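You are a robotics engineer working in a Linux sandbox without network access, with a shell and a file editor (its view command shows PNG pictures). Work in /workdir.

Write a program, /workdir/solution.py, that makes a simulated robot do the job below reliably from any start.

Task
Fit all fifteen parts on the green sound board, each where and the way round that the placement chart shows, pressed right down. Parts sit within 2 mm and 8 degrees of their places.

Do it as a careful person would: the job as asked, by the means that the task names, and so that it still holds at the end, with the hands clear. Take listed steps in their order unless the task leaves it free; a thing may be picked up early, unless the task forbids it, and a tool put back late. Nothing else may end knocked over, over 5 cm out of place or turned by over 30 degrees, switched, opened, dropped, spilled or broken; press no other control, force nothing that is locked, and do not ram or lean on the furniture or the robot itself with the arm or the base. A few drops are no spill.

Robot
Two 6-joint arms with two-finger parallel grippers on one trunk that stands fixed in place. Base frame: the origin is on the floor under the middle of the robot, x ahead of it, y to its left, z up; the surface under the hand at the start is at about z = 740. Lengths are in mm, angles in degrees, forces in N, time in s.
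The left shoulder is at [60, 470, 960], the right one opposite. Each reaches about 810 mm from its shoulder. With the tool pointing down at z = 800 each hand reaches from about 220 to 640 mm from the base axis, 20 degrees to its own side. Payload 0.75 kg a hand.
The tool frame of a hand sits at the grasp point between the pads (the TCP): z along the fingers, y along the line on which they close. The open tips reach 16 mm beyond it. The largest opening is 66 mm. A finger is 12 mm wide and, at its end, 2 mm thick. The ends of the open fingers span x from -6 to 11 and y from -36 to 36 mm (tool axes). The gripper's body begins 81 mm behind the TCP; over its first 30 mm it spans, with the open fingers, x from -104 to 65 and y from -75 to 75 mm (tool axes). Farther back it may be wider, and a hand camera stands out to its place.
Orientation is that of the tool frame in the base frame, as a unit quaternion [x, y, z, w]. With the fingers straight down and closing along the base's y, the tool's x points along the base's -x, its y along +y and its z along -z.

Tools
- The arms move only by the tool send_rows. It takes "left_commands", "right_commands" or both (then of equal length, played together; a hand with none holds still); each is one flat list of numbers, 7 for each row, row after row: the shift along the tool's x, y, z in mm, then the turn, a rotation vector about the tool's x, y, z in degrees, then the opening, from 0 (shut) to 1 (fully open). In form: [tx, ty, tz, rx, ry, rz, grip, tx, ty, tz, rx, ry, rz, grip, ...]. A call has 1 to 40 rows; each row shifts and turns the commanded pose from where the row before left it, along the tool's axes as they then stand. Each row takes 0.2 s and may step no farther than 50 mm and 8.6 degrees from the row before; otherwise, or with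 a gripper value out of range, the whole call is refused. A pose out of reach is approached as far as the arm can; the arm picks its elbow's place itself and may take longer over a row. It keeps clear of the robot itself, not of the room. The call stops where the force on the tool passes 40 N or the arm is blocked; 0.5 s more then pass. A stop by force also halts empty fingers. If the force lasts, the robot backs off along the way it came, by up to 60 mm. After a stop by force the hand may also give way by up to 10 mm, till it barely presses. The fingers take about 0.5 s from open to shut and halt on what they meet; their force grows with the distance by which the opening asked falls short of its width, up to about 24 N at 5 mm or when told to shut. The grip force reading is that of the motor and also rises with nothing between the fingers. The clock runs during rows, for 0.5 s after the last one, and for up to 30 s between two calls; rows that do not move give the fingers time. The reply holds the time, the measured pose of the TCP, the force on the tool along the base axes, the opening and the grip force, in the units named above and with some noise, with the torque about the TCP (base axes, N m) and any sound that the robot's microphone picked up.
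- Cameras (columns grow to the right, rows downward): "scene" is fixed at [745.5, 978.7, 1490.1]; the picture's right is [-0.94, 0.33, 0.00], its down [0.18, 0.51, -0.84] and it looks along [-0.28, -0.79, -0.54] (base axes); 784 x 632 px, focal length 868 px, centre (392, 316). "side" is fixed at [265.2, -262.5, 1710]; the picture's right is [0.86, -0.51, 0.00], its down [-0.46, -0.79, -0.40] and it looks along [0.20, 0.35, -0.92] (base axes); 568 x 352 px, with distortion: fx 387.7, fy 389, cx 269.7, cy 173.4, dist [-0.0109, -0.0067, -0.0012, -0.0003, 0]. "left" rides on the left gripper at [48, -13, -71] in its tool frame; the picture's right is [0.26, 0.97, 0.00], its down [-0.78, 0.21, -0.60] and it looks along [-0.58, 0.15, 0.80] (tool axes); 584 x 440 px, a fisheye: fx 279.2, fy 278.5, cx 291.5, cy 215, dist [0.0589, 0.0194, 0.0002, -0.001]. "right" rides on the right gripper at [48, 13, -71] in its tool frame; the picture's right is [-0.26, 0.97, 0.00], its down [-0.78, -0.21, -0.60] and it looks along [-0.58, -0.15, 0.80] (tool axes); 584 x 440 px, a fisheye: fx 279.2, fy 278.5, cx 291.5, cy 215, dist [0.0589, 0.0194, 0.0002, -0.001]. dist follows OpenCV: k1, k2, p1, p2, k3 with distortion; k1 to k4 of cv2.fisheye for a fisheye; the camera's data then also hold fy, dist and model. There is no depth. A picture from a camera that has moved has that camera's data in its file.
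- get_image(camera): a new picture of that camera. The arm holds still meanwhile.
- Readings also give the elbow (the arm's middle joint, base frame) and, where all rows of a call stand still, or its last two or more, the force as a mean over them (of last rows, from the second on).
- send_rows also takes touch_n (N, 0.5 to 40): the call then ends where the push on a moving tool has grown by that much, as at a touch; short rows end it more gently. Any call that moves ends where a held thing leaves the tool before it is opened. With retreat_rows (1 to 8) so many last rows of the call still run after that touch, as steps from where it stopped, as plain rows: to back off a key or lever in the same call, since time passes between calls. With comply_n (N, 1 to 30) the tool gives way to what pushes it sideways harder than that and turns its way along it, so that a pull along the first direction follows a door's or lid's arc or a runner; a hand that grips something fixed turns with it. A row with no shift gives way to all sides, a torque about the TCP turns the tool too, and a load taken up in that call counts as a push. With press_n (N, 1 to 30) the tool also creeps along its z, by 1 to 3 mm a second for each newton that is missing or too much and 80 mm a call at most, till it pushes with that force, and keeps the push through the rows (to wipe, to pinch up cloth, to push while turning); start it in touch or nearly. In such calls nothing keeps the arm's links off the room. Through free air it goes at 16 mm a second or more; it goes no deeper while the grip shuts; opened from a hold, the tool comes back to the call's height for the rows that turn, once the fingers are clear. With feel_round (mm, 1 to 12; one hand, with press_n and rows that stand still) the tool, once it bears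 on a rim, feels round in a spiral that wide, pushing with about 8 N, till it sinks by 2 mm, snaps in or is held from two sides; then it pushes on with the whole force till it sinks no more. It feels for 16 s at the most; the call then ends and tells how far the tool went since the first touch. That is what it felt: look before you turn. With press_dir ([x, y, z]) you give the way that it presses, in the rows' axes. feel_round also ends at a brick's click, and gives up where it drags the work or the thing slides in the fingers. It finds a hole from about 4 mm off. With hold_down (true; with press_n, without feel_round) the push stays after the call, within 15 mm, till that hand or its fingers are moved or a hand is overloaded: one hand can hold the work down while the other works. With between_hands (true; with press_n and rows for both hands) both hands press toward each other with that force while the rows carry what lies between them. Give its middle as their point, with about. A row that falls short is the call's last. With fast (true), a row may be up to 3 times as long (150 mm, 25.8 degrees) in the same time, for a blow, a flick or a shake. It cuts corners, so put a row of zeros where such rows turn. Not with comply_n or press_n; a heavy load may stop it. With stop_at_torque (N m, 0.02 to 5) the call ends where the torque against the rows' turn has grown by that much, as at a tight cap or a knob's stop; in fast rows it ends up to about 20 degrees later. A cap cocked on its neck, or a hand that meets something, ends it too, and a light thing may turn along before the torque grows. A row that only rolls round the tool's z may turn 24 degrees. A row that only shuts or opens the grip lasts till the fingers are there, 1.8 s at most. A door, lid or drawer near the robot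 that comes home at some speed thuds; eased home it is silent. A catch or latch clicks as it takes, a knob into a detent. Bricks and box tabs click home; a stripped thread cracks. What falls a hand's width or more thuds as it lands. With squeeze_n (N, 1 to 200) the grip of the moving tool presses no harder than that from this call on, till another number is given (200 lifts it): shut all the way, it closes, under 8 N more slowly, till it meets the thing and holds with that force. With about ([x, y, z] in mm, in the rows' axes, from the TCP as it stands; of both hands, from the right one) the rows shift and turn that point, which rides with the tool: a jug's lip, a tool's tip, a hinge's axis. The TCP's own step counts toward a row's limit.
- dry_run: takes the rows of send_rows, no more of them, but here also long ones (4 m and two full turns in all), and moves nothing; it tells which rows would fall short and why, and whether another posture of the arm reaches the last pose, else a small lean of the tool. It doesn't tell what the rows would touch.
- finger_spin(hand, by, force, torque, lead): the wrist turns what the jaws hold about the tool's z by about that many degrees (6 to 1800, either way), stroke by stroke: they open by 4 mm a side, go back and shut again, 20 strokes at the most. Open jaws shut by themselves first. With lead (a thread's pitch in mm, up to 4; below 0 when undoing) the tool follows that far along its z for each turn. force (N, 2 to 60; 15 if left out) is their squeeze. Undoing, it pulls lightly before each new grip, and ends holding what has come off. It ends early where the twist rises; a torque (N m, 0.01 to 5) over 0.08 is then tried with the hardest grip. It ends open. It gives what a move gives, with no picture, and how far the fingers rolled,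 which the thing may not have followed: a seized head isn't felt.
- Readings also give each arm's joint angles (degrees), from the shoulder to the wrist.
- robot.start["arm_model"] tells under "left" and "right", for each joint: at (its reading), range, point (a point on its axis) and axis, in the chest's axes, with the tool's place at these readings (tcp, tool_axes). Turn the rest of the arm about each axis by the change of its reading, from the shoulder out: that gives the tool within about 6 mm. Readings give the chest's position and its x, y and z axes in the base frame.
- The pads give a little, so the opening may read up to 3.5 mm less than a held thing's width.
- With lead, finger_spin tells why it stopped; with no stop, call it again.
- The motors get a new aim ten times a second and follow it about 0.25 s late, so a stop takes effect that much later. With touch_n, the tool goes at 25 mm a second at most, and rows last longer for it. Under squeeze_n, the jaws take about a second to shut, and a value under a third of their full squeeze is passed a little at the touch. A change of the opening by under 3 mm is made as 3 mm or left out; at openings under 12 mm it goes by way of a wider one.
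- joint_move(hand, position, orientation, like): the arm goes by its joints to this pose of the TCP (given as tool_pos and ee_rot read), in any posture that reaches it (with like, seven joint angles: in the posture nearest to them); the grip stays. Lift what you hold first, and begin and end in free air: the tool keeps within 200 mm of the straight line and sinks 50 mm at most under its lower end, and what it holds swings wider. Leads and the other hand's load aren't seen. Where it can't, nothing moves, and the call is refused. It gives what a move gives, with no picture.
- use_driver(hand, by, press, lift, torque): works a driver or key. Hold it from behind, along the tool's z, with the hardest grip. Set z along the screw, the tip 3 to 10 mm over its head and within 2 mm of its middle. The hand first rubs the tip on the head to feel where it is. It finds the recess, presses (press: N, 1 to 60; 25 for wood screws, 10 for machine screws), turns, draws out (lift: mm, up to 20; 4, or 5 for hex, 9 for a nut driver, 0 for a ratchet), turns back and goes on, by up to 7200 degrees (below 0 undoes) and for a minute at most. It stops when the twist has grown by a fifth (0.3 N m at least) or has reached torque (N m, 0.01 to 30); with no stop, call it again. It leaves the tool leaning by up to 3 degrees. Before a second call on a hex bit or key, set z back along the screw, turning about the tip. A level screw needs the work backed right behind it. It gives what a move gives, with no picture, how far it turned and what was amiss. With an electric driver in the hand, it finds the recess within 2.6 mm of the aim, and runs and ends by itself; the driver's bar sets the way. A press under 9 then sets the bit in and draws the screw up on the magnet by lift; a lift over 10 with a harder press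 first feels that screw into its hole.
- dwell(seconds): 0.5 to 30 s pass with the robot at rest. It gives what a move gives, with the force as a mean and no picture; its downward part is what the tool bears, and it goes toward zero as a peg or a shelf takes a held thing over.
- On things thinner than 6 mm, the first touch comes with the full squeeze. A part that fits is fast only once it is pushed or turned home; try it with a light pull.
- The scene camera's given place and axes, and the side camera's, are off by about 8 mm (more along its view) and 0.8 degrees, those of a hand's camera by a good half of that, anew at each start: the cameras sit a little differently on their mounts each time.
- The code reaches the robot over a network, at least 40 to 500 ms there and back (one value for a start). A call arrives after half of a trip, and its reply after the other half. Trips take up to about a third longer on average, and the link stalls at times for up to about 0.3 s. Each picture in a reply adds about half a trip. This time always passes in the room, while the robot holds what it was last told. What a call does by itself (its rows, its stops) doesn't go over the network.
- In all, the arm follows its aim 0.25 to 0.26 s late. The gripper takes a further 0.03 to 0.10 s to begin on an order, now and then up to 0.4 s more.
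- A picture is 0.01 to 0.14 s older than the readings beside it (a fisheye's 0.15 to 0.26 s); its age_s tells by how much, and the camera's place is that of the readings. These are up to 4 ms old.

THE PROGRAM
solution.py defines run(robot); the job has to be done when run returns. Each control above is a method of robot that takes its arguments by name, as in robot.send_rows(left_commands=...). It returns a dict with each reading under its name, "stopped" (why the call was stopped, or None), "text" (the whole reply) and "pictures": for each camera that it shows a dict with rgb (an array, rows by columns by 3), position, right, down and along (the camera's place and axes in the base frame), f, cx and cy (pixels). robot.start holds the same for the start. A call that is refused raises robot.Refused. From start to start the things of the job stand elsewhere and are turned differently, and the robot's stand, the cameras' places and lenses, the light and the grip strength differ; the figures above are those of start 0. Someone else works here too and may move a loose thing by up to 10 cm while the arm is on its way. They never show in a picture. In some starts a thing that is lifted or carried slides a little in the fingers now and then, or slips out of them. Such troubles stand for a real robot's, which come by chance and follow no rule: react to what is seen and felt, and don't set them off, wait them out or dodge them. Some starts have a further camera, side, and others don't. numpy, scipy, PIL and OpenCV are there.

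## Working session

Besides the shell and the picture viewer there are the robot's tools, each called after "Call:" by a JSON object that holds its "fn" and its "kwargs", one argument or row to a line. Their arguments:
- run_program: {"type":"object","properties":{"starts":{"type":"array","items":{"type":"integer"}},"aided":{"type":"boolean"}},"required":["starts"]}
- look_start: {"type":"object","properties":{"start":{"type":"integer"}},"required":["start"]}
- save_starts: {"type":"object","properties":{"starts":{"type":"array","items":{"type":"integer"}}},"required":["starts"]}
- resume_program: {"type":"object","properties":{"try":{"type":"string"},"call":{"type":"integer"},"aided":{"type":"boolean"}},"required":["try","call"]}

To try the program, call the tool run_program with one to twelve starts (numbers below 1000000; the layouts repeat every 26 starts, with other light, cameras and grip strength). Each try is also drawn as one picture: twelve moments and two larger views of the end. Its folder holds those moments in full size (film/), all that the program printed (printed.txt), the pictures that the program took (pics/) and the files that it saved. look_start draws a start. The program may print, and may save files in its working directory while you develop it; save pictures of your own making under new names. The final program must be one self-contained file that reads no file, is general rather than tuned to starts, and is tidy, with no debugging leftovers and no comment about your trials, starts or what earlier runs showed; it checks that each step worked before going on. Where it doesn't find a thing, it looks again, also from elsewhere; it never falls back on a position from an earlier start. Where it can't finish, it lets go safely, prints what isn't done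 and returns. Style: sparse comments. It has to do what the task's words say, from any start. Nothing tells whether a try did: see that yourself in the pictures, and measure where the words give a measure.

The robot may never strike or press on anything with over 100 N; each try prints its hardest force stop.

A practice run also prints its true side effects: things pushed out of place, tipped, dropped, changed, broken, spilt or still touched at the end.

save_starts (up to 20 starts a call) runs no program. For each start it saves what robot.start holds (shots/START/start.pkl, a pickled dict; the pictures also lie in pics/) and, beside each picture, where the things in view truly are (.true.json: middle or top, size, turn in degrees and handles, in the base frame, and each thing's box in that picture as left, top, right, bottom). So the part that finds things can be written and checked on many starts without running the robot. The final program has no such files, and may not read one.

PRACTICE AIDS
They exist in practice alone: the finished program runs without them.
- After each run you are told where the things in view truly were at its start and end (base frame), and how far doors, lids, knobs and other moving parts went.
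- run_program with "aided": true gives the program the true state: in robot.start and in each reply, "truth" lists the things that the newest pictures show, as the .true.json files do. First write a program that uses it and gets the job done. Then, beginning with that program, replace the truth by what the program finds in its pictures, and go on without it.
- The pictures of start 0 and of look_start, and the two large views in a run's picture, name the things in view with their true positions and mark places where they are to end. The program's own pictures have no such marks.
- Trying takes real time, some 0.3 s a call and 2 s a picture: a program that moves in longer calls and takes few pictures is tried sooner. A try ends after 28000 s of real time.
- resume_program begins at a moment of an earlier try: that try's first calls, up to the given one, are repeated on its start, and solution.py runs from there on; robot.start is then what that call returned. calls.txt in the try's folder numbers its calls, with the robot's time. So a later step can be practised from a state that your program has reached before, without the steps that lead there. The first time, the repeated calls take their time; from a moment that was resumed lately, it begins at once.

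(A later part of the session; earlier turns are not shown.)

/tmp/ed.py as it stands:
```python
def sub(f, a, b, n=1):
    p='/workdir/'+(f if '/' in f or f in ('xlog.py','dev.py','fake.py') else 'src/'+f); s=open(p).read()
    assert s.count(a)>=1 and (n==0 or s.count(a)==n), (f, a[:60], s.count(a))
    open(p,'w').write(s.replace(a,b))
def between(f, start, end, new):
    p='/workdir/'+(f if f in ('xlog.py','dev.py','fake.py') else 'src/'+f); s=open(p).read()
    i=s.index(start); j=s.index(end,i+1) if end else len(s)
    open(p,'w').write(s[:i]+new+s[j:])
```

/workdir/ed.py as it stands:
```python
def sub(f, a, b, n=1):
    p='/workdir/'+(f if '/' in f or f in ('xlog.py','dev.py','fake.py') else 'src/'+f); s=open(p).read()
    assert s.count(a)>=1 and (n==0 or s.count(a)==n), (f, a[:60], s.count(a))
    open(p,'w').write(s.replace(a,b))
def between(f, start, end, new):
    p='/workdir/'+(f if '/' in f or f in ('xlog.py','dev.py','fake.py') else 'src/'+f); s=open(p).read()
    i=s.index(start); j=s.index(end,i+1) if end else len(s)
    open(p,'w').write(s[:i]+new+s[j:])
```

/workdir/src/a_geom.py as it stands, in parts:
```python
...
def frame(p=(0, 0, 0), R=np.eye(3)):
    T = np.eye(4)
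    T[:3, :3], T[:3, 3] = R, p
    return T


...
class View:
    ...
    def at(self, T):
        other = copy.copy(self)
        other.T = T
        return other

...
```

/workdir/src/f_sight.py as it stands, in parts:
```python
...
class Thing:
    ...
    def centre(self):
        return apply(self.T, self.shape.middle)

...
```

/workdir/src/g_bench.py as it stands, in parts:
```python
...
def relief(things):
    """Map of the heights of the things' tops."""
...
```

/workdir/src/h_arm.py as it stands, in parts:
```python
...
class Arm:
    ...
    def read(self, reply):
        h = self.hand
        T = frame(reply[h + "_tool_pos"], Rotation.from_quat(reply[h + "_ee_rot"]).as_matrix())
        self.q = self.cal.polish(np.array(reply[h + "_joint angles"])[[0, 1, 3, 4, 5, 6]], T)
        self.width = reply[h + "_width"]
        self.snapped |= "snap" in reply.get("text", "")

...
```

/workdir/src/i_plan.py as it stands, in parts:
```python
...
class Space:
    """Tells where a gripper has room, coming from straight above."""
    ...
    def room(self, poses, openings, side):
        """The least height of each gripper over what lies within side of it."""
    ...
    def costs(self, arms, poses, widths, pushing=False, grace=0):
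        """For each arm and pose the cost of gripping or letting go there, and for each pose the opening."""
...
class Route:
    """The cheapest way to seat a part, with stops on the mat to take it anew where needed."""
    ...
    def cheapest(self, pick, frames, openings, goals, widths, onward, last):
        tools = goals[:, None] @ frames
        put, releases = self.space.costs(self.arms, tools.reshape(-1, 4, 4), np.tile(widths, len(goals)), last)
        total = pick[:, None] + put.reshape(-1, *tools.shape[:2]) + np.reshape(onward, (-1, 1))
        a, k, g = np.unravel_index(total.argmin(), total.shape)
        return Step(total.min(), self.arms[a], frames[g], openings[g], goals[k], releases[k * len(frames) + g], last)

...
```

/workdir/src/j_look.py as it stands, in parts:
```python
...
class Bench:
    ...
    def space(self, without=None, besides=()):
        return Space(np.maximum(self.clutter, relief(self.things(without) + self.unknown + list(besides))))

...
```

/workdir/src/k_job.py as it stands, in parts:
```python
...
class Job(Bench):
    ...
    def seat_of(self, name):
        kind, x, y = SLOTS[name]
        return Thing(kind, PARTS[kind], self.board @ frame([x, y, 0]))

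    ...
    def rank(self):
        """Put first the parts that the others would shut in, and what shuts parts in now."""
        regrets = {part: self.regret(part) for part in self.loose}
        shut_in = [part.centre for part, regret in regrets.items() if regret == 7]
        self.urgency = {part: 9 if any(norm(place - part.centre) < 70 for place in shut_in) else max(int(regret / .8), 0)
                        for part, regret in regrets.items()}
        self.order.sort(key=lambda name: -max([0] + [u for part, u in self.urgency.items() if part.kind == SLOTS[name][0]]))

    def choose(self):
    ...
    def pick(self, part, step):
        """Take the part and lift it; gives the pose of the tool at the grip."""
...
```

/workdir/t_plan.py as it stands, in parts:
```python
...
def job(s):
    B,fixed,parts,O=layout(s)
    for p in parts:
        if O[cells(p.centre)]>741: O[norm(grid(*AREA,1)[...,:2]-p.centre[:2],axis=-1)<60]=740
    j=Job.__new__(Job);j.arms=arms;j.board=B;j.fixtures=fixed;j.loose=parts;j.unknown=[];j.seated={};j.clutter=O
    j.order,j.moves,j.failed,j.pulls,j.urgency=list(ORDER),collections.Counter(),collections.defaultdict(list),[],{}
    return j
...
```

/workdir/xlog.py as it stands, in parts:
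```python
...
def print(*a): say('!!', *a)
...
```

```bash
cd /workdir && ls && wc -l src/*.py && cat src/i_plan.py
```

```text
boot.pkl
build.py
cal.pkl
calx.pkl
dev.py
ed.py
fake.py
mont.py
old
pics
runs
shots
show_truth.py
solution.py
src
start0
t_at.py
t_boot.py
t_cal.py
t_cal2.py
t_col.py
t_conf.py
t_dbg.py
t_dims.py
t_fake.py
t_far.py
t_hold.py
t_hold2.py
t_id.py
t_mv.py
t_ov.py
t_pad.py
t_plan.py
t_show.py
t_side.py
t_slots.py
t_surv.py
t_voice.py
tex.npy
x1.py
x2.py
x3.py
x4.py
x5.py
x6.py
x7.py
x8.py
x9.py
xlog.py
  228 src/a_geom.py
  146 src/b_board.py
   56 src/c_calib.py
   16 src/d_colours.py
  117 src/e_shapes.py
  182 src/f_sight.py
  274 src/g_bench.py
  147 src/h_arm.py
  214 src/i_plan.py
  206 src/j_look.py
  315 src/k_job.py
 1901 total


# ---------------------------------------------------------------- planning

TIP = np.array([2, 0, 16.0])
HOVER = 45.0
REGRASP = 2.0
PLATFORM = (175, 835)


def gripper_points():
    """Points on the shut gripper, how they move with the opening, and the room that each wants beneath it."""
    points, depths = [], [-75, -48, -20, 0, 16]
    for z in (16, 13, 10, 6, 2, -3, -8, -14, -20, -27, -34, -41, -48, -57, -66, -75):
        low, high, inner, outer = (np.interp(z, depths, row) for row in (
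            [-31, -29, -19, -11, -3.5], [29, 28, 16, 11.5, 7.5], [6, 5, 3, 1, 0], [26, 26, 19, 9, 1.5]))
        ring = [(x, outer) for x in np.linspace(low, high, int((high - low) / 7) + 2)]
        ring += [(x, y) for x in (low, high) for y in np.linspace(inner, outer, int(outer / 8) + 2)[:-1]]
        points += [(x, side * y, z, side / 2) for x, y in ring for side in (-1, 1)]
    for xs, ys, zs in (((-21, 21), np.linspace(-77, 77, 14), (-102, -74)), ((43, 65), (-26, -13, 0, 13, 26), (-95, -72)),
                       ((-104, -80, -60), (-24, -12, 0, 12, 24), (-95,)), ((-116,), (-24, -12, 0, 12, 24), (-105, -143)),
                       ((-45, 45), (-30, -10, 10, 30), (-130, -165, -200))):
        points += [(x, y, z, 0) for x, y, z in itertools.product(xs, ys, zs)]
    points = np.array(points, np.float32)
    return points[:, :3], points[:, 3:] * Y.astype(np.float32), np.interp(points[:, 2], [-60, 10], [5, 1])


class Space:
    """Tells where a gripper has room, coming from straight above."""

    POINTS, SPREAD, BENEATH = gripper_points()
    # Spare opening, room to the sides and beneath, and the cost of making do with them.
    FITS = ((7, 4, 0, 0), (5, 2, 0, .35), (3.5, 1, 0, 1), (3.5, 1, -1.2, 3.5))

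    def __init__(self, heights):
        self.heights, self.grown = heights, {}

    def over(self, points, side):
        if side not in self.grown:
            self.grown[side] = cv2.dilate(self.heights, disc(side))
        return points[..., 2] - np.where(points[..., 0] < PLATFORM[0], PLATFORM[1], self.grown[side][cells(points)])

    def room(self, poses, openings, side):
        """The least height of each gripper over what lies within side of it."""
        poses, openings = poses.astype(np.float32), np.broadcast_to(openings, len(poses)).astype(np.float32)
        least = np.empty(len(poses))
        for i in range(0, len(poses), 500):
            T, opening = poses[i:i + 500], openings[i:i + 500, None, None]
            points = (self.POINTS + opening * self.SPREAD) @ T[:, :3, :3].swapaxes(1, 2) + T[:, None, :3, 3]
            least[i:i + 500] = (self.over(points, side) - self.BENEATH).min(1)
        return least

    def costs(self, arms, poses, widths, pushing=False, grace=0):
        """For each arm and pose the cost of gripping or letting go there, and for each pose the opening."""
        keys = np.round(np.c_[poses[:, :3, 1:3].reshape(-1, 6) * 40, poses[:, :3, 3] * 2, widths] + .123)
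        _, first, back = np.unique(keys @ np.sqrt(np.arange(2, 12) + np.pi), return_index=True, return_inverse=True)
        poses, widths, raised = poses[first], widths[first], poses[first]
        raised[:, 2, 3] += HOVER
        qs = np.array([[arm.cal.joints(T) for T in (poses, raised)] for arm in arms])
        free = np.array([arm.cal.leeway(q).min(0) for arm, q in zip(arms, qs)])
        # A push needs shoulder travel in hand.
        strain = np.maximum(1 - free / 12, 0) ** 2 * 1.3 + 3 * np.maximum(.8 - free, 0)
        strain += pushing * 1.5 * np.fmax(qs[:, 0, :, 1] - HIGH[1] + 3, 0)
        tight, openings = np.full(len(poses), np.inf), np.zeros(len(poses))
        reached = free > -.4
        left = np.flatnonzero(reached.any(0) & (poses[:, 2, 2] < -.5 + grace / 8))
        for spare, side, beneath, cost in self.FITS:
            opening = np.maximum(widths[left] + spare, 12.5)
            fits = self.room(poses[left], opening, side) >= beneath - grace / 2
            tight[left[fits]], openings[left[fits]] = cost, opening[fits]
            left = left[~fits]
        return (np.where(reached, strain, np.inf) + tight)[:, back], openings[back]

    def open_spots(self, middle):
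        """Free places on the mat, near the given one, to set a part down."""
        points = grid(290, 500, -420, 320, 10, TABLE)
        clear = cv2.distanceTransform((self.heights < TABLE + 1).astype(np.uint8), cv2.DIST_L2, 5)[cells(points)]
        merit = np.where(clear > 32, np.minimum(clear, 75) - .16 * norm(points - middle, axis=-1), -np.inf)
        spots = []
        while len(spots) < 5 and merit.max() > -np.inf:
            spots.append(points[np.unravel_index(merit.argmax(), merit.shape)])
            merit[norm(points - spots[-1], axis=-1) < 55] = -np.inf
        return spots


@functools.lru_cache(16)
def grasps(kind, offset):
    """Tool frames in the part's frame, and for each the width held, a cost, and its azimuth."""
    shape, found = PARTS[kind], []
    tall = shape.high[2]
    for azimuth in range(offset, 360, 15 if kind in ROUND else 90):
        up, width = lying(kind, azimuth)[2], np.ptp(shape.hull @ rz(azimuth)[:, 1])
        table = (up, (shape.hull @ up).min() + 1.35)
        for lean, camera_up in itertools.product((22, 30, 38, 45, 52, 60, 72, 90, 110, 128, 135, 142), (0, 1)):
            R = leaning(azimuth, lean, camera_up)
            usual = max(tall / 2 + 3 * R[2, 2], 5.5)
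            for height in [usual] + [tall - 9] * int(lean < 65 and tall - 9 > usual + 2):
                def deepest(normal, floor):
                    return (height * normal[2] - 5.5 * abs(normal @ R[:, 0]) - floor) / max(-normal @ R[:, 2], .01)
                standing = min(6, deepest(Z, 2) if lean < 90 else deepest(-Z, 1.35 - tall))
                depths = [min(standing, deepest(*table))]
                for depth in depths + [standing] * int(standing > depths[0] + 1.5):
                    cost = .08 * max(3 - depth, 0) + .02 * (height - usual) + .25 * (lean < 60 and not camera_up)
                    if depth > -3.6:
                        found.append((frame(height * Z + depth * R[:, 2] - R @ TIP, R), width, cost, azimuth))
    return [np.array(column) for column in zip(*found)]


def loose_grasps(part):
    """Like grasps, but askew, end to end or tilted: good only for moving a lying part into the open."""
    hull, middle = part.hull, apply(part.T, Z * part.shape.high[2] / 2)
    round_, found = part.kind in ROUND, []
    for skew, lean, camera_up in itertools.product(range(0, 360, 15), (0, 14, 28, 40, 50), (0, 1)):
        azimuth, off = heading(part.T[:3, 2]) + skew, abs(wrap(2 * skew)) / 2
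        if round_ and 30 < off < 75:
            continue
        for tilt in (0, -12, 12, -24, 24) if round_ and off <= 15 else (0, -10, 10):
            R = turn(tilt * rz(azimuth)[:, 0]) @ leaning(azimuth, lean, camera_up)
            across = (hull - middle) @ R[:, 1]
            width, centre = np.ptp(across), middle + R[:, 1] * (across.max() + across.min()) / 2
            droop = 5.5 * abs(R[2, 0]) + (width / 2 + 4) * abs(R[2, 1])
            deep = min((centre[2] - droop - hull[:, 2].min() - 1.35) / -R[2, 2], 5)
            shallow = 1 if round_ or off > 45 else (centre[2] - 5.5 * abs(R[2, 0]) - hull[:, 2].max() + 7) / -R[2, 2]
            for depth, shift in itertools.product({deep, min(deep, shallow, 1)}, (0, -4, 4, 8)[:3 + (np.ptp(hull @ rz(azimuth)[:, 0]) > 27)]):
                if depth > (-.5 if round_ and off < 45 else -9):
                    tip = centre + depth * R[:, 2] + shift * rz(azimuth)[:, 0]
                    cost = min(off, 90 - off) / 25 + .6 * (off > 45) + abs(tilt) / (50 if round_ else 14)
                    found.append((inverse(part.T) @ frame(tip - R @ TIP, R), width,
                                  cost + abs(shift) / 8 + .08 * max(3 - depth, 0)))
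    return [np.array(column) for column in zip(*found)]


Step = collections.namedtuple("Step", "cost arm grasp opening goal release last")


class Route:
    """The cheapest way to seat a part, with stops on the mat to take it anew where needed."""

    def __init__(self, arms, space, part, seat, failed=()):
        self.arms, self.space, self.part, self.failed = arms, space, part, failed
        roll = int(heading(-part.T[2, :3]) + 360.5) % 15 if part.kind in ROUND else 0
        self.frames, self.widths, self.fees, self.azimuths = grasps(part.kind, roll)
        pick, self.openings = space.costs(arms, part.T @ self.frames, self.widths)
        self.pick = pick + self.fees + 2 * abs((part.T @ self.frames)[:, 2, 1]) + self.doubt(self.frames)
        self.seats = np.array([seat] + [seat @ frame(R=rz(180))] * (part.kind in EITHER_WAY))
        self.spots = space.open_spots([370, seat[1, 3] / 3, TABLE])

    def doubt(self, frames):
        """The cost of resembling grasps that did not work."""
        return sum(1.2 * (((self.part.T @ frames)[:, :3, :3] * T[:3, :3]).sum((1, 2)) > 2.9) for T in self.failed)

    def first_step(self):
        """None when there is no way."""
        steps = [self.cheapest(self.pick, self.frames, self.openings, self.seats, self.widths, 0, True)]
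        if steps[0].cost > REGRASP and self.spots:
            poses, values = self.stops()
            steps += [self.by_way_of(poses[:, :, r], values[..., r], self.pick, self.frames, self.openings, self.widths)
                      for r in range(poses.shape[2]) if np.isfinite(values[..., r]).any()]
            if self.pick.min() > .7 and abs(self.part.T[2, 2]) < .7:
                r = (poses[0, 0, :, 2, :3] @ self.part.T[2, :3]).argmax()
                frames, widths, fees = loose_grasps(self.part)
                pick, openings = self.space.costs(self.arms, self.part.T @ frames, widths)
                pick += fees + .3 + self.doubt(frames)
                steps.append(self.by_way_of(poses[:, :, r], values[..., r], pick, frames, openings, widths, .45))
        best = min(steps, key=lambda step: step.cost)
        return best if np.isfinite(best.cost) else None

    def from_hand(self, arm, fallback):
        """The step that rests what the arm holds on the mat, if need be with the fallback's axes."""
        poses, values = self.stops()
        goals = [(poses[:, :, r], np.fmin(values[..., r], 20)) for r in range(poses.shape[2])]
        spare = np.array([[resting(self.part.kind, rz(yaw) @ fallback, spot).T for yaw in range(0, 360, 15)]
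                          for spot in self.spots])
        pick, width = np.array([[0 if a is arm else np.inf] for a in self.arms]), np.ptp(arm.held.hull[:, 1:2], axis=0)
        return min((self.by_way_of(*goal, pick, inverse(arm.held.T)[None], width, width, tilt)
                    for goal, tilt in [(goal, .2) for goal in goals] + [((spare, np.full(spare.shape[:2], 30)), 1)]),
                   key=lambda step: step.cost)

    def cheapest(self, pick, frames, openings, goals, widths, onward, last):
        tools = goals[:, None] @ frames
        put, releases = self.space.costs(self.arms, tools.reshape(-1, 4, 4), np.tile(widths, len(goals)), last)
        total = pick[:, None] + put.reshape(-1, *tools.shape[:2]) + np.reshape(onward, (-1, 1))
        a, k, g = np.unravel_index(total.argmin(), total.shape)
        return Step(total.min(), self.arms[a], frames[g], openings[g], goals[k], releases[k * len(frames) + g], last)

    def by_way_of(self, poses, values, pick, frames, openings, widths, tilt=.02):
        tools = poses[0, 0] @ frames
        suited = np.flatnonzero(np.isfinite(pick).any(0) & (tools[:, 2, 2] < -.55) & (abs(tools[:, 2, 1]) < tilt))
        suited = suited[self.space.room(tools[suited], widths[suited] + 3.5, 1) > -1.2]
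        g = suited[np.argsort(pick[:, suited].min(0))[:16]]
        if not len(g):
            return Step(np.inf, *[None] * 6)
        return self.cheapest(pick[:, g], frames[g], openings[g], poses.reshape(-1, 4, 4), widths[g], values + REGRASP, False)

    def stops(self):
        """Poses on the mat by spot, yaw and rest, and what it costs to seat the part from each."""
        kind, frames, arms = self.part.kind, self.frames, self.arms
        rests = [lying(kind, roll) for roll in np.unique(self.azimuths)] + [rx(180)] * (kind != "voice module")
        rests = np.array([resting(kind, R, 0 * Z).T for R in rests])
        tools = rests[:, None] @ frames
        rest, grasp = np.nonzero((tools[..., 2, 2] < -.55) & (abs(tools[..., 2, 1]) < .02))
        poses = np.array([[frame(spot, rz(yaw)) for yaw in range(0, 360, 15)] for spot in self.spots])[:, :, None] @ rests
        tools = poses[:, :, rest] @ frames[grasp]
        hold = self.space.costs(arms, tools.reshape(-1, 4, 4), np.tile(self.widths[grasp], len(self.spots) * 24))[0]
        hold = hold.reshape(len(arms), *tools.shape[:3])
        onward = np.min([self.space.costs(arms, T @ frames, self.widths, True)[0] for T in self.seats], 0)
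        for _ in range(3):
            taken = (hold + self.fees[grasp] + onward[:, None, None, grasp]).min(0)
            values = np.stack([taken[..., rest == r].min(-1, initial=np.inf) for r in range(len(rests))], -1)
            # A part seldom lands just as meant, so its neighbours in yaw count too.
            values = .7 * values + .15 * sum(np.minimum(np.roll(values, k, 1), values + 2) for k in (-1, 1))
            values += .03 * np.arange(len(self.spots))[:, None, None]
            np.minimum.at(onward.T, grasp, (hold + values[..., rest] + REGRASP).min((1, 2)).T)
        return poses, values
```

```bash
cd /workdir && cat src/k_job.py && cat t_plan.py
```

```text
# ---------------------------------------------------------------- the job

# Tall parts and the far row first, so that the hands reach over low ones.
ORDER = ["C1", "T1", "U1", "C2", "U2", "L1", "K1", "C3", "BZ1", "C4", "J2", "J1", "J3", "C5", "VR1"]
AIMS = 1.3 * np.array([0 * X, X, -X, 0 * X, Y, -Y, 0 * X, X + Y, -X - Y, 0 * X, X - Y, Y - X])


class Job(Bench):
    def __init__(self, robot):
        super().__init__(robot)
        self.order, self.moves, self.fresh = list(ORDER), collections.Counter(), None
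        self.failed, self.pulls, self.urgency = collections.defaultdict(list), [], {}

    def seat_of(self, name):
        kind, x, y = SLOTS[name]
        return Thing(kind, PARTS[kind], self.board @ frame([x, y, 0]))

    def plan(self, name, part, besides=()):
        seat, others = self.seat_of(name), [other for other in self.loose if other is not part]
        stuck = sum(norm(place - part.centre) < 15 for place in self.pulls) > 2
        if stuck or Space(relief(others)).over(seat.hull, 1).min() < -PIN - 1:
            return None
        return Route(self.arms, self.space(part, besides), part, seat.T, self.failed[name]).first_step()

    def regret(self, part):
        """How much harder the part is to fit once all the others are there."""
        name = next(name for name in ORDER[::-1] if SLOTS[name][0] == part.kind)
        now, later = (self.plan(name, part, [self.seat_of(other) for other in others if other != name])
                      for others in ([], SLOTS))
        return 7 if not now else min(later.cost - now.cost, 6) if later else 6

    def rank(self):
        """Put first the parts that the others would shut in, and what shuts parts in now."""
        regrets = {part: self.regret(part) for part in self.loose}
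        shut_in = [part.centre for part, regret in regrets.items() if regret == 7]
        self.urgency = {part: 9 if any(norm(place - part.centre) < 70 for place in shut_in) else max(int(regret / .8), 0)
                        for part, regret in regrets.items()}
        self.order.sort(key=lambda name: -max([0] + [u for part, u in self.urgency.items() if part.kind == SLOTS[name][0]]))

    def choose(self):
        for name in self.order:
            if name not in self.seated and self.moves[name] < 14:
                steps = [(self.plan(name, part), part) for part in self.loose if part.kind == SLOTS[name][0]]
                steps = [(step, part) for step, part in steps if step]
                if steps:
                    return name, *min(steps, key=lambda s: s[0].cost - 2 * self.urgency.get(s[1], 0))
        return None

    def shot(self, arm, viewer):
        """A picture by the viewer's camera, and the things round it, in the frame of the arm's tool."""
        view, back = viewer.look(), inverse(arm.pose)
        view = view.at(back @ view.T)
        view.slack, view.drift = (.02, view.drift) if viewer is arm else (.3, 1.5 * back[:3, :3])
        return view, [Thing("hand", gripper(arm.width + 1), np.eye(4))] + [t.at(back @ t.T) for t in self.things()]

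    def confirm(self, part, step):
        """Look at the part from over its grasp; whether it lies as thought."""
        arm, fresh, self.fresh = step.arm, self.fresh, None
        view = self.look_from(arm, arm.cal.joints(shifted(part.T @ step.grasp, HOVER * Z)))
        view.slack = .1
        found, quality = relocated(part, view, self.things(part))
        near = norm(found.centre - part.centre) < (2.5 if part.kind in ROUND else 5)
        if near and quality > 1.2 or part is fresh:
            part.T = found.T if near else part.T
            return True
        self.loose.remove(part)
        self.unknown.append(Thing("unknown", LUMP, frame(part.centre)))
        self.fresh = self.inspect(found.centre if quality > 1.2 else part.centre, [part.kind])
        self.unknown.pop()
        if not self.fresh:
            raise Setback(f"the {part.kind} is no longer where it was")
        return False

    def pick(self, part, step):
        """Take the part and lift it; gives the pose of the tool at the grip."""
        arm, goal = step.arm, part.T @ step.grasp
        arm.opening = step.opening
        arm.straight(shifted(goal, 12 * Z))
        if arm.lower(TIP, apply(goal, TIP)) > 2.5:
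            raise Setback(f"the fingers did not get down round the {part.kind}")
        arm.grip(0)
        origin = arm.pose
        held, width = squeezed(part.at(inverse(origin) @ part.T), arm.width)
        if not -5 < arm.width - width < 6 or arm.width < 3:
            arm.grip(step.opening)
            raise Setback(f"the fingers missed the {part.kind}")
        arm.held = held
        if part.T[2, 2] > .9 and part.T[2, 3] > TABLE + 10 and not self.unplug(arm, part, origin):
            arm.straight(origin)
            self.let_go(arm, step.opening)
            raise Setback(f"the {part.kind} is stuck")
        self.loose.remove(part)
        arm.straight(shifted(origin, HOVER * Z))
        return origin

    def unplug(self, arm, part, origin):
        """Pull gently at a part that stands in a pad or in the board; whether it came out."""
        self.pulls.append(part.centre)
        arm.straight(shifted(origin, 18 * Z))
        view, lift = arm.look(), arm.pose @ inverse(origin)
        under = min(self.fixtures, key=lambda thing: norm(thing.centre - part.centre))
        patch = Patch(view, under.centre + grid(-140, 140, -140, 140, 2), [])
        stays, follows = rate([patch], [under, under.at(lift @ under.T)])
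        return (arm.pose - origin)[2, 3] > 9 and (under.kind != "pad" or follows < stays + .04 * abs(stays))

    def let_go(self, arm, opening):
        arm.held = None
        arm.grip(opening)
        arm.straight(shifted(arm.pose, HOVER * Z))

    def show(self, arm):
        """Measure how the part sits in the fingers with the other hand's camera."""
        other, s = self.other(arm), SIDE[arm.hand]
        q = arm.cal.joints(frame([350, -40 * s, 900], leaning(90 * s, 70, True)))
        rolls = np.array([-100, 0, 100]) + np.clip(arm.q[5], -60, 60)
        rolls = rolls[np.argsort(abs(rolls - arm.q[5]))[:2]]
        self.travel(arm, np.r_[q[:5], rolls[1]])
        shots = [self.shot(arm, arm)]
        if arm.width < 3:
            raise Setback(f"the {arm.held.kind} slipped out")
        other.opening = WIDEST
        self.travel(other, other.cal.joints(frame([337, 31 * s, 914], leaning(-80 * s, 60, True))), False)
        shots.append(self.shot(arm, other))
        arm.follow([np.r_[q[:5], rolls[0]]], rest=4)
        shots.append(self.shot(arm, other))
        self.travel(other, other.REST, False)
        arm.held = fit_held(squeezed(arm.held, arm.width)[0], shots)

    def set_down(self, arm, goal, opening):
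        """Rest the held part at this pose."""
        held, tool = arm.held, goal @ inverse(arm.held.T)
        tool[2, 3] += max(-self.space().room(tool[None], opening, 1)[0] - .8, 0)
        self.travel(arm, arm.cal.joints(shifted(tool, HOVER * Z)))
        arm.straight(shifted(tool, 12 * Z))
        if arm.lower(held.centre, apply(tool, held.centre)) > 7:
            raise Setback(f"something is in the way of the {held.kind}")
        self.loose.append(held.at(shifted(goal, (apply(arm.pose, held.centre) - held.at(goal).centre) * [1, 1, 0])))
        self.let_go(arm, opening)

    def lay_aside(self, arm, name, origin):
        """Rest the held part on the mat, if possible so that it can be taken better."""
        self.rise(arm)
        held = arm.held
        part = held.at(frame(R=lying(held.kind, round(heading(held.T[1, :3])) + 90)))
        route = Route(self.arms, self.space(), part, self.seat_of(name).T)
        step = route.spots and route.from_hand(arm, (origin @ held.T)[:3, :3])
        if not step or np.isinf(step.cost):
            raise Setback(f"there is no place to rest the {held.kind}")
        self.set_down(arm, step.goal, step.release)

    def approach(self, arm, seat):
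        """Bring the pins close over their holes; the way round that is used and the opening to let go."""
        seats = np.array([seat.T] + [seat.T @ frame(R=rz(180))] * (seat.kind in EITHER_WAY))
        tools, widths = seats @ inverse(arm.held.T), np.full(len(seats), np.ptp(arm.held.hull[:, 1]))
        costs, openings = self.space().costs([arm], frame(2 * Z) @ tools, widths, True, 1.2)
        k = costs[0].argmin()
        if np.isinf(costs[0, k]):
            raise Setback(f"the {seat.kind} cannot be fitted as it is held")
        self.travel(arm, arm.cal.joints(shifted(tools[k], HOVER * Z)))
        arm.straight(shifted(tools[k], (PIN + 9) * Z), rest=4)
        return seat.at(seats[k]), openings[k]

    def insert(self, arm, name):
        """Push the held part into its holes till it snaps in."""
        for number, aim in enumerate(AIMS):
            if number % 3 == 0:
                self.show(arm)
            seat, opening = self.approach(arm, self.seat_of(name))
            view = arm.look()
            truly = self.board @ self.atlas.correct(view.at(inverse(self.board) @ view.T)).T
            if self.try_holes(arm, apply(view.T @ inverse(truly), seat.T[:3, 3]) + aim):
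                self.seated[name] = seat
                self.let_go(arm, opening)
                return arm.snapped or self.press(name)
            arm.straight(shifted(arm.pose, 36 * Z))
        raise Setback(f"the pins of {name} did not find their holes")

    def try_holes(self, arm, place):
        """Set the pins on the place and push as long as they may be sinking; whether they went in."""
        def blank(force, depths):
            sunk = depths[-1] - depths[0]
            return force >= 9 and depths[-1] < .2 and sunk < .4 or force >= 17 and sunk < 2
        pins = apply(arm.held.T, -PIN * Z)
        if arm.lower(pins, place + .5 * Z) > 3:
            return False
        return arm.push(pins, place, (1.5, 3.5, 6, 9, 11, 13, 15, 17, 19, 21), blank) > 3.5 or arm.snapped

    def press(self, name):
        """Press on the top of a part with the shut fingers."""
        seat = self.seated[name]
        top = apply(seat.T, Z * seat.shape.high[2])
        poses = np.array([frame(top + 2 * Z - R @ TIP, R) for R in STANCES])
        costs = self.space(seat).costs(self.arms, poses, np.zeros(len(poses)), True)[0] + 2 * poses[:, 2, 2]
        a, k = np.unravel_index(costs.argmin(), costs.shape)
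        if np.isinf(costs[a, k]):
            raise Setback(f"{name} cannot be pressed down")
        arm = self.arms[a]
        arm.opening = 0
        self.travel(arm, arm.cal.joints(shifted(poses[k], HOVER * Z)))
        arm.straight(shifted(poses[k], 14 * Z))
        arm.lower(TIP, top + 2 * Z)
        arm.push(TIP, top, (3, 7, 11, 15, 19, 23, 27))
        arm.straight(shifted(poses[k], HOVER * Z))

    def standing(self, name, views):
        """How high the part stands over its place; None when it is not there."""
        seat = self.seated[name]
        views, holes = nearest(views, seat.centre, 12)[:3], apply(inverse(self.board) @ seat.T, pin_places(seat.kind))
        bare = [match_marks(view.at(inverse(self.board) @ view.T), holes, [hole_pattern(.15)] * 2, .15, .8, .7)[0]
                for view in views]
        if sum(map(len, bare)) >= 3:
            return None
        patches = [facing(view, seat, self.things(seat), 8) for view in views]
        part = climb(lambda x: seat.moved([0, 0, abs(x[0]), 0, 0, 0]), patches, [3], 3)
        rise = align(patches, lambda x: part.moved([0, 0, x[0], 0, 0, 0]), [2], [.4])[0]
        return part.T[2, 3] + rise - BOARD_TOP

    def check_board(self):
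        """Press down the parts that stand proud and forget those that are gone; whether all was well."""
        views, middle, well = [], self.board[:3, 3], True
        for _ in range(4):
            view = self.look_at(middle, 170, lambda sights: novelty(sights, views, middle) if views
                                else -5 * abs(sights[:, 2] + .7))
            views.append(view.at(self.board @ self.atlas.correct(view.at(inverse(self.board) @ view.T)).T))
            views[-1].slack = .2
        for name in list(self.seated):
            height = self.standing(name, views)
            if height is None:
                del self.seated[name]
            elif height > 1.3:
                self.press(name)
            well &= height is not None and height <= 1.3
        return well

    def carry_out(self, name, step, part):
        arm = step.arm
        self.moves[name] += 1
        if not self.confirm(part, step):
            return
        self.failed[name].append(part.T @ step.grasp)
        origin = self.pick(part, step)
        try:
            if step.last:
                self.insert(arm, name)
            else:
                self.set_down(arm, step.goal, step.release)
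            self.failed[name].clear()
        except Setback as setback:
            if not arm.held or arm.width < 3:
                raise
            print(f"{setback}: laying it aside")
            self.lay_aside(arm, name, origin)

    def rise(self, arm):
        lack = 35 - self.space().over(body_points(arm, arm.q), 3).min()
        if lack > 0:
            arm.straight(shifted(arm.pose, min(lack, HOVER) * Z))

    def recover(self):
        """Empty the hands and take them off the things."""
        for arm in self.arms:
            try:
                if arm.held and arm.width >= 3:
                    height = self.space().over(body_points(arm, arm.q), 1).min()
                    arm.straight(shifted(arm.pose, -max(height - 2, 0) * Z))
                    arm.grip(arm.width + 8)
                arm.held = None
                self.rise(arm)
            except Setback as setback:
                print(setback)
                arm.held = None

    def work(self):
        self.find_board()
        while self.missing() and self.surveys < 2:
            self.survey()
        self.rank()
        stale, idle, checks = False, 0, 0
        for _ in range(150):
            try:
                if stale:
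                    self.survey()
                choice, stale = self.choose(), False
                if choice:
                    self.carry_out(*choice)
                    idle = 0
                elif len(self.seated) < len(SLOTS) and idle < 2:
                    stale, idle = True, idle + 1
                elif checks == 3 or self.check_board():
                    return
                else:
                    checks += 1
            except Setback as setback:
                print(setback)
                self.recover()
                stale = True


def run(robot):
    job = Job(robot)
    try:
        job.work()
    except (Setback, robot.Refused) as trouble:
        print(trouble)
    job.recover()
    for arm in job.arms:
        try:
            arm.opening = WIDEST
            job.travel(arm, arm.REST, False)
        except Setback as setback:
            print(setback)
    left = [f"{name} ({kind})" for name, (kind, _, _) in SLOTS.items() if name not in job.seated]
    print("Not fitted: " + ", ".join(left) if left else "All fifteen parts are fitted.")
exec(open('/workdir/dev.py').read())
class FA:
    def __init__(s,h): s.hand=h;s.cal=Calibration(h)
arms=[FA('left'),FA('right')]
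def layout(s):
    b=np.r_[BOARDS[s],754.];B=frame(b)
    fixed=[Thing('holder',HOLDER,B)]+[Thing('pad',PAD,frame([b[0],b[1]+d,740])) for d in (190,-190)]
    H=relief(fixed);parts=[]
    for t in truths(s):
        if t['name'] not in KIND: continue
        k=KIND[t['name']];p=np.array(t['centre']);sh=PARTS[k]
        if t['tilt']<45: R=rz(t['yaw']+90);T=frame(p-R@sh.middle,R)
        else:
            roll=90 if k in ROUND or k=='jack' else 180 if k in('terminal','amplifier') else 0
            hd=t['yaw']+(180 if roll==90 else -90)
            if t['tilt']>108:
                hd=max((hd,hd+180),key=lambda a:H[cells(p-rz(a)@X*11)]);R=rz(hd)@ry(t['tilt']-90)@lying(k,roll);T=frame(p-R@sh.middle,R)
            else:
                R=rz(hd)@lying(k,roll);T=frame(p-R@sh.middle,R);T[2,3]=resting(k,R,np.r_[p[:2],740]).T[2,3]
        parts.append(Thing(k,sh,T))
    P=grid(*AREA,1);d=np.minimum(P[...,0]-b[0]-145,215-abs(P[...,1]-b[1]));O=np.where(d>0,765+2.2*d,740)
    d=np.minimum(P[...,1]-b[1]-385,95-abs(P[...,0]-b[0]));O=np.maximum(O,np.where(d>0,np.minimum(765+2.2*d,850),740))
    return B,fixed,parts,O.astype(np.float32)

def job(s):
    B,fixed,parts,O=layout(s)
    for p in parts:
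        if O[cells(p.centre)]>741: O[norm(grid(*AREA,1)[...,:2]-p.centre[:2],axis=-1)<60]=740
    j=Job.__new__(Job);j.arms=arms;j.board=B;j.fixtures=fixed;j.loose=parts;j.unknown=[];j.seated={};j.clutter=O
    j.order,j.moves,j.failed,j.pulls,j.urgency=list(ORDER),collections.Counter(),collections.defaultdict(list),[],{}
    return j
def simulate(j,s):
    t0=time.time();j.rank();t1=time.time();out=collections.defaultdict(str);steps=0;B=j.board
    while True:
        c=j.choose()
        if not c: break
        name,st,p=c;T=p.T@st.grasp;j.moves[name]+=1;steps+=1
        if not out[name]: out[name]=f'{st.cost:.1f}'
        out[name]+=st.arm.hand[0] if abs(st.grasp[2,1])<.01 and abs(T[2,1])<.02 else st.arm.hand[0].upper()
        q2=st.arm.cal.joints(T)[1]
        if q2>67: out[name]+=f'({q2:.0f})'
        j.loose.remove(p)
        if st.last:
            j.seated[name]=p.at(st.goal);q2=st.arm.cal.joints(st.goal@st.grasp)[1]
            if q2>65 or st.cost>1.5: out[name]+=f'[{q2:.0f},{st.cost:.1f}]'
        else: j.loose.append(p.at(st.goal))
    todo=[n for n in SLOTS if n not in j.seated]
    print(s,'LEFT' if todo else 'ok',todo and (todo,[(p.kind,(p.centre-B[:3,3]).round().tolist()) for p in j.loose]) or '',steps,f'{t1-t0:.0f}+{time.time()-t1:.0f}s',' '.join(f'{n}:{t}' if len(t)>5 or t!=t.lower() else n for n,t in out.items()),flush=True)
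for s in map(int,sys.argv[1:]): simulate(job(s),s)
```

```bash
cd /workdir && export OMP_NUM_THREADS=1 && cat > t_j3.py <<'EOF'
import sys
S=int(sys.argv[1]);NAME=sys.argv[2];sys.argv=sys.argv[:1]
exec(open('/workdir/t_plan.py').read())
j=job(S);j.rank();print(j.order)
n=0
while True:
    c=j.choose()
    if not c: break
    name,st,p=c;j.moves[name]+=1
    if name==NAME:
        n+=1
        r=Route(j.arms,j.space(p),p,j.seat_of(name).T,[])
        d=r.cheapest(r.pick,r.frames,r.openings,r.seats,r.widths,0,True)
        put=j.space(p).costs(j.arms,r.seats[0]@r.frames,r.widths,True)[0]
        print(name,'cost',round(st.cost,2),st.last,st.arm.hand,'direct',round(d.cost,2),'part',p.centre.round(),p.T[:3,:3].round(1).tolist(),'goal',st.goal[:3,3].round(),st.goal[:3,:3].round(1).tolist())
        g=np.argsort(put.min(0))[:8]
        if n==1:
            for k in g: print('   seat grasp',k,r.azimuths[k],(r.frames[k][:3,2]).round(2),put[:,k].round(2),r.pick[:,k].round(2))
        if n>4: break
    j.loose.remove(p)
    if st.last: j.seated[name]=p.at(st.goal)
    else: j.loose.append(p.at(st.goal))
print(list(j.seated))
EOF
python t_j3.py 20 J3; grep -n "SLOTS" -A18 src/b_board.py | head -40
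```

```text
['C3', 'BZ1', 'C4', 'J1', 'T1', 'C1', 'U1', 'C2', 'U2', 'L1', 'K1', 'J2', 'J3', 'C5', 'VR1']
J3 cost 6.54 False right direct inf part [367. -29. 746.] [[-0.0, -0.3, 1.0], [-0.0, -1.0, -0.3], [1.0, -0.0, 0.0]] goal [362. -38. 746.] [[-0.0, -0.3, 1.0], [-0.0, -1.0, -0.3], [1.0, -0.0, 0.0]]
   seat grasp 0 0 [ 0.37  0.   -0.93] [inf  0.] [inf inf]
   seat grasp 1 0 [ 0.37  0.   -0.93] [inf  0.] [inf inf]
   seat grasp 2 0 [ 0.37  0.   -0.93] [inf  0.] [inf inf]
   seat grasp 3 0 [ 0.37  0.   -0.93] [inf  0.] [inf inf]
   seat grasp 4 0 [ 0.5   0.   -0.87] [inf  0.] [inf inf]
   seat grasp 5 0 [ 0.5   0.   -0.87] [inf  0.] [inf inf]
   seat grasp 6 0 [ 0.62  0.   -0.79] [inf  0.] [inf inf]
   seat grasp 7 0 [ 0.62  0.   -0.79] [inf  0.] [inf inf]
J3 cost 6.54 False right direct inf part [367. -39. 746.] [[-0.0, -0.3, 1.0], [-0.0, -1.0, -0.3], [1.0, -0.0, 0.0]] goal [362. -38. 746.] [[-0.0, -0.3, 1.0], [-0.0, -1.0, -0.3], [1.0, -0.0, 0.0]]
J3 cost 6.54 False right direct inf part [367. -39. 746.] [[-0.0, -0.3, 1.0], [-0.0, -1.0, -0.3], [1.0, -0.0, 0.0]] goal [362. -38. 746.] [[-0.0, -0.3, 1.0], [-0.0, -1.0, -0.3], [1.0, -0.0, 0.0]]
J3 cost 6.54 False right direct inf part [367. -39. 746.] [[-0.0, -0.3, 1.0], [-0.0, -1.0, -0.3], [1.0, -0.0, 0.0]] goal [362. -38. 746.] [[-0.0, -0.3, 1.0], [-0.0, -1.0, -0.3], [1.0, -0.0, 0.0]]
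J3 cost 6.54 False right direct inf part [367. -39. 746.] [[-0.0, -0.3, 1.0], [-0.0, -1.0, -0.3], [1.0, -0.0, 0.0]] goal [362. -38. 746.] [[-0.0, -0.3, 1.0], [-0.0, -1.0, -0.3], [1.0, -0.0, 0.0]]
['C3', 'BZ1', 'C4', 'J1', 'T1', 'C1', 'U1', 'C2', 'U2', 'L1', 'K1', 'J2']
6:SLOTS = {
7-    "U1": ("amplifier", 40, 71), "C1": ("large cap", 40, 37), "C2": ("large cap", 40, 3),
8-    "T1": ("transformer", 40, -32), "U2": ("voice module", 40, -68),
9-    "K1": ("relay", -4, 67), "L1": ("choke", -4, 33), "C3": ("small cap", -4, 0),
10-    "BZ1": ("buzzer", -4, -34), "C4": ("small cap", -4, -67),
11-    "J1": ("jack", -47, 69), "J2": ("terminal", -47, 34), "J3": ("terminal", -47, -2),
12-    "C5": ("film cap", -42, -35), "VR1": ("volume", -42, -68),
13-}
14-PITCH = {"amplifier": 18, "large cap": 10, "transformer": 14, "voice module": 18, "relay": 12, "choke": 8,
15-         "small cap": 6, "buzzer": 10, "jack": 8, "terminal": 8, "film cap": 15, "volume": 10}
16-
17-
18-def pin_places(kind):
19-    half = (X if kind == "jack" else Y) * PITCH[kind] / 2
20-    return np.array([-half, half])
21-
22-
23:HOLES = np.vstack([pin_places(kind) + [x, y, 0] for kind, x, y in SLOTS.values()])
24-
25-
26-def spot_board(view):
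27-    """Rough frame of the green board in its dark holder, and how well it matches."""
28-    step, n = 3, 81
29-    points = grid(180, 920, -620, 520, step, BOARD_TOP)
30-    r, g, b = view.sample(points, cv2.blur(view.rgb, (2, 2))).astype(np.float32).transpose(2, 0, 1)
31-    leafy, green = np.clip((g - b) / (g + 10), 0, .4), np.clip((g - r) / (g + 10), 0, .4)
32-    offsets = (np.indices((n, n)).transpose(1, 2, 0) - n // 2) * step
33-    best = (0, None)
34-    for yaw in range(-30, 31, 3):
35-        outside = (abs(offsets @ rz(yaw)[:2, :2]) - [62, 90]).max(-1)
36-        zones = [outside < 0, (outside >= 0) & (outside < 14), (outside >= 14) & (outside < 25)]
37-        inner, rim, around = [(m / m.sum()).astype(np.float32) for m in zones]
38-        score = cv2.matchTemplate(leafy, inner - (rim + around) / 2, cv2.TM_CCORR)
39-        score += cv2.matchTemplate(green, (inner + around) / 2 - rim, cv2.TM_CCORR)
40-        i, j = np.unravel_index(score.argmax(), score.shape)
41-        if score[i, j] > best[0]:
```

```bash
cd /workdir && export OMP_NUM_THREADS=1 && grep -n "def relief" -A22 src/*.py | head -40; grep -n "def cells" -A6 src/*.py; python - <<'EOF'
exec(open('/workdir/ed.py').read())
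sub('src/i_plan.py','''        tools = poses[0, 0] @ frames
        suited''','''        tools = frame([500, 0, poses[0, 0, 2, 3]], poses[0, 0, :3, :3]) @ frames
        suited''')
sub('src/i_plan.py','suited = suited[self.space.room(tools[suited], widths[suited] + 3.5, 1) > -1.2]','suited = suited[Space(relief([])).room(tools[suited], widths[suited] + 3.5, 1) > -1.2]')
EOF
(python t_plan.py 20 10 1 2 4 6 7 9 11 > /tmp/p1.txt 2>&1 &) ; python t_plan.py 12 14 15 18 19 21 22 24 > /tmp/p2.txt 2>&1; sleep 45; cat /tmp/p1.txt /tmp/p2.txt
```

```text
src/g_bench.py:24:def relief(things):
src/g_bench.py-25-    """Map of the heights of the things' tops."""
src/g_bench.py-26-    heights = np.full((AREA[1] - AREA[0] + 1, AREA[3] - AREA[2] + 1), TABLE, np.float32)
src/g_bench.py-27-    for thing in things:
src/g_bench.py-28-        corners = apply(thing.T, thing.shape.corners)
src/g_bench.py-29-        low, high = np.floor(corners.min(0)), np.ceil(corners.max(0))
src/g_bench.py-30-        points, eye = grid(low[0], high[0], low[1], high[1], 1, TABLE), thing.centre + 3000 * Z
src/g_bench.py-31-        depth = thing.shape.cast(thing.T, eye, points - eye)[0]
src/g_bench.py-32-        heights[cells(points)] = np.maximum(heights[cells(points)], eye[2] - depth * (eye[2] - TABLE))
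src/g_bench.py-33-    return heights
src/g_bench.py-34-
src/g_bench.py-35-
src/g_bench.py-36-def find_pads(views):
src/g_bench.py-37-    points, votes = grid(*AREA, 3, TABLE + 12), 0
src/g_bench.py-38-    for view in views:
src/g_bench.py-39-        r, g, b = (view.sample(points) * view.gains).transpose(2, 0, 1)
src/g_bench.py-40-        pale = (np.minimum(g, b) > 115) & (r > .75 * g)
src/g_bench.py-41-        votes = votes + (2. * pale - 1) * view.sample(points, view.free) * 300 / norm(points - view.T[:3, 3], axis=-1)
src/g_bench.py-42-    offsets, scores = grid(-117, 117, -117, 117, 3), []
src/g_bench.py-43-    for yaw in range(-90, 90, 3):
src/g_bench.py-44-        outside = (abs(offsets @ rz(yaw))[..., :2] - PAD.high[:2]).max(-1)
src/g_bench.py-45-        inner, rim = outside < 0, (outside >= 0) & (outside < 12)
src/g_bench.py-46-        scores.append(cv2.filter2D(np.tanh(votes), -1, inner / inner.sum() - rim / rim.sum()))
src/g_bench.py:17:def cells(points):
src/g_bench.py-18-    """Indices into a map of the area with one cell a millimetre."""
src/g_bench.py-19-    i = np.clip(points[..., 0] - AREA[0] + .5, 0, AREA[1] - AREA[0])
src/g_bench.py-20-    j = np.clip(points[..., 1] - AREA[2] + .5, 0, AREA[3] - AREA[2])
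src/g_bench.py-21-    return i.astype(int), j.astype(int)
src/g_bench.py-22-
src/g_bench.py-23-
Still running in the background as job /tmp/bash_jobs.1000/e809adc833bd (pid 7809).
```

```bash
cd /workdir && sleep 30; cat /tmp/p1.txt /tmp/p2.txt
```

```text
20 ok  26 26+25s C3 BZ1 C4:5.0Rr J1 T1 C1 U1:4.5rlr C2:4.2Rr U2 L1:3.9Rr K1 J2:4.5llr J3:4.6rlr C5 VR1
10 ok  34 32+46s C1:7.6Llll C2:4.0rlr T1 U1:9.9Rlrl U2 L1 K1 C3 BZ1 C4:4.8Lr J2:8.3Lllr J1 J3:8.6Rllr C5 VR1
1 ok  26 28+29s VR1:5.6Rr T1 C1 U1:4.6rlr C2 U2 L1 K1 C3 BZ1 C4 J2:6.5lllr J1 J3:6.8rllr C5
2 ok  33 45+52s T1 BZ1:2.6R[65,2.6] C1:4.0lrl U1:4.5rll C2:4.3rlr U2 L1 K1 C3:4.3Lr C4:4.6Lr J2:6.8llrl J1 J3:7.4lrlr C5 VR1
4 ok  27 27+28s J2:10.3R(68)rlr J3:4.6rlr T1 C1 U1:4.5rlr C2 U2 L1 K1 C3 BZ1 C4:3.6Rr J1 C5:4.2Rr VR1
6 ok  26 29+31s J1 T1 C1 U1:4.6rlr C2 U2 L1 K1 C3 BZ1 C4:3.6Rr J2:4.5llr J3:7.8rllr C5 VR1:3.2Rr
7 ok  28 33+28s T1 C5:5.5Rr C1 U1:5.4rlr C2 U2 L1 K1:3.1Lr C3 BZ1 C4 J2:4.9rlr J1:3.7Rr J3:7.3lrlr VR1
9 ok  28 31+35s BZ1 J1 C1:4.7rrr T1 C2:6.8Rr K1 U1:5.5rlr[66,1.4] U2 L1 C3 C4 J2:4.5rlr J3:4.9llr C5 VR1:6.2Rr
11 ok  30 44+39s VR1:6.0R(68)r T1 J2:4.5rlr J3:7.2rrlr C1 U1:7.5Rrlr C2 U2 L1 K1 C3 BZ1 C4 J1:4.3Rr C5
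12 ok  33 24+30s U1:13.9L(69)rll C1:4.2rlr T1 C2:7.3Lrlr BZ1:1.7l[65,1.7] U2 L1 K1 C3 C4 J2:4.5lrl J1 J3:7.5Lllr C5 VR1
14 ok  36 31+59s T1:1.6r[66,1.6] L1:3.1Rl C1:4.4lrl U1:5.2rrl[65,1.1] C2:10.1rllr[65,1.1] U2 K1:5.6Ll C3:6.3lllr BZ1 C4 J2:4.7lrl J1:7.8Rrrl J3:5.1llr C5:1.7r[55,1.7] VR1
15 ok  30 27+33s BZ1 T1 C3 C4 C1:4.0rll U1:4.5rll C2:6.5rrlr U2 L1:3.7Rl K1 J2:6.5llrl J1 J3:6.6llrr C5 VR1
18 ok  33 45+52s K1 T1 C1:4.0rll U1:4.5rll C2:9.2Rllr U2 L1:3.5Rl C3 BZ1 C4:3.2Rr J2:4.6llr J1 J3:6.5lllr C5:3.9Rr VR1
19 ok  29 34+29s T1:3.7Rr C3 C4 C1 U1:4.5rlr C2 U2 L1 K1 BZ1:3.1Lr J2:5.6rlr J1 J3:8.7Rllr C5 VR1
21 ok  30 31+34s J1 T1 C1:4.1rll U1:4.6rrl C2:4.3llr U2 L1 K1 C3 BZ1 C4 J2:4.5rrl J3:5.2llr C5:3.4Rr VR1
22 ok  29 32+27s T1 C1 U1:6.0rllr C2:3.1Rr U2 L1 K1 C3 BZ1 C4 J2:4.5rlr J1 J3:5.3rlr C5 VR1
24 ok  29 45+42s J1 T1 C1 U1:4.5lrr C2 U2 L1 K1:3.1Lr C3 BZ1 C4:3.6Rr J2:4.5rlr J3:6.6lrlr C5 VR1
```

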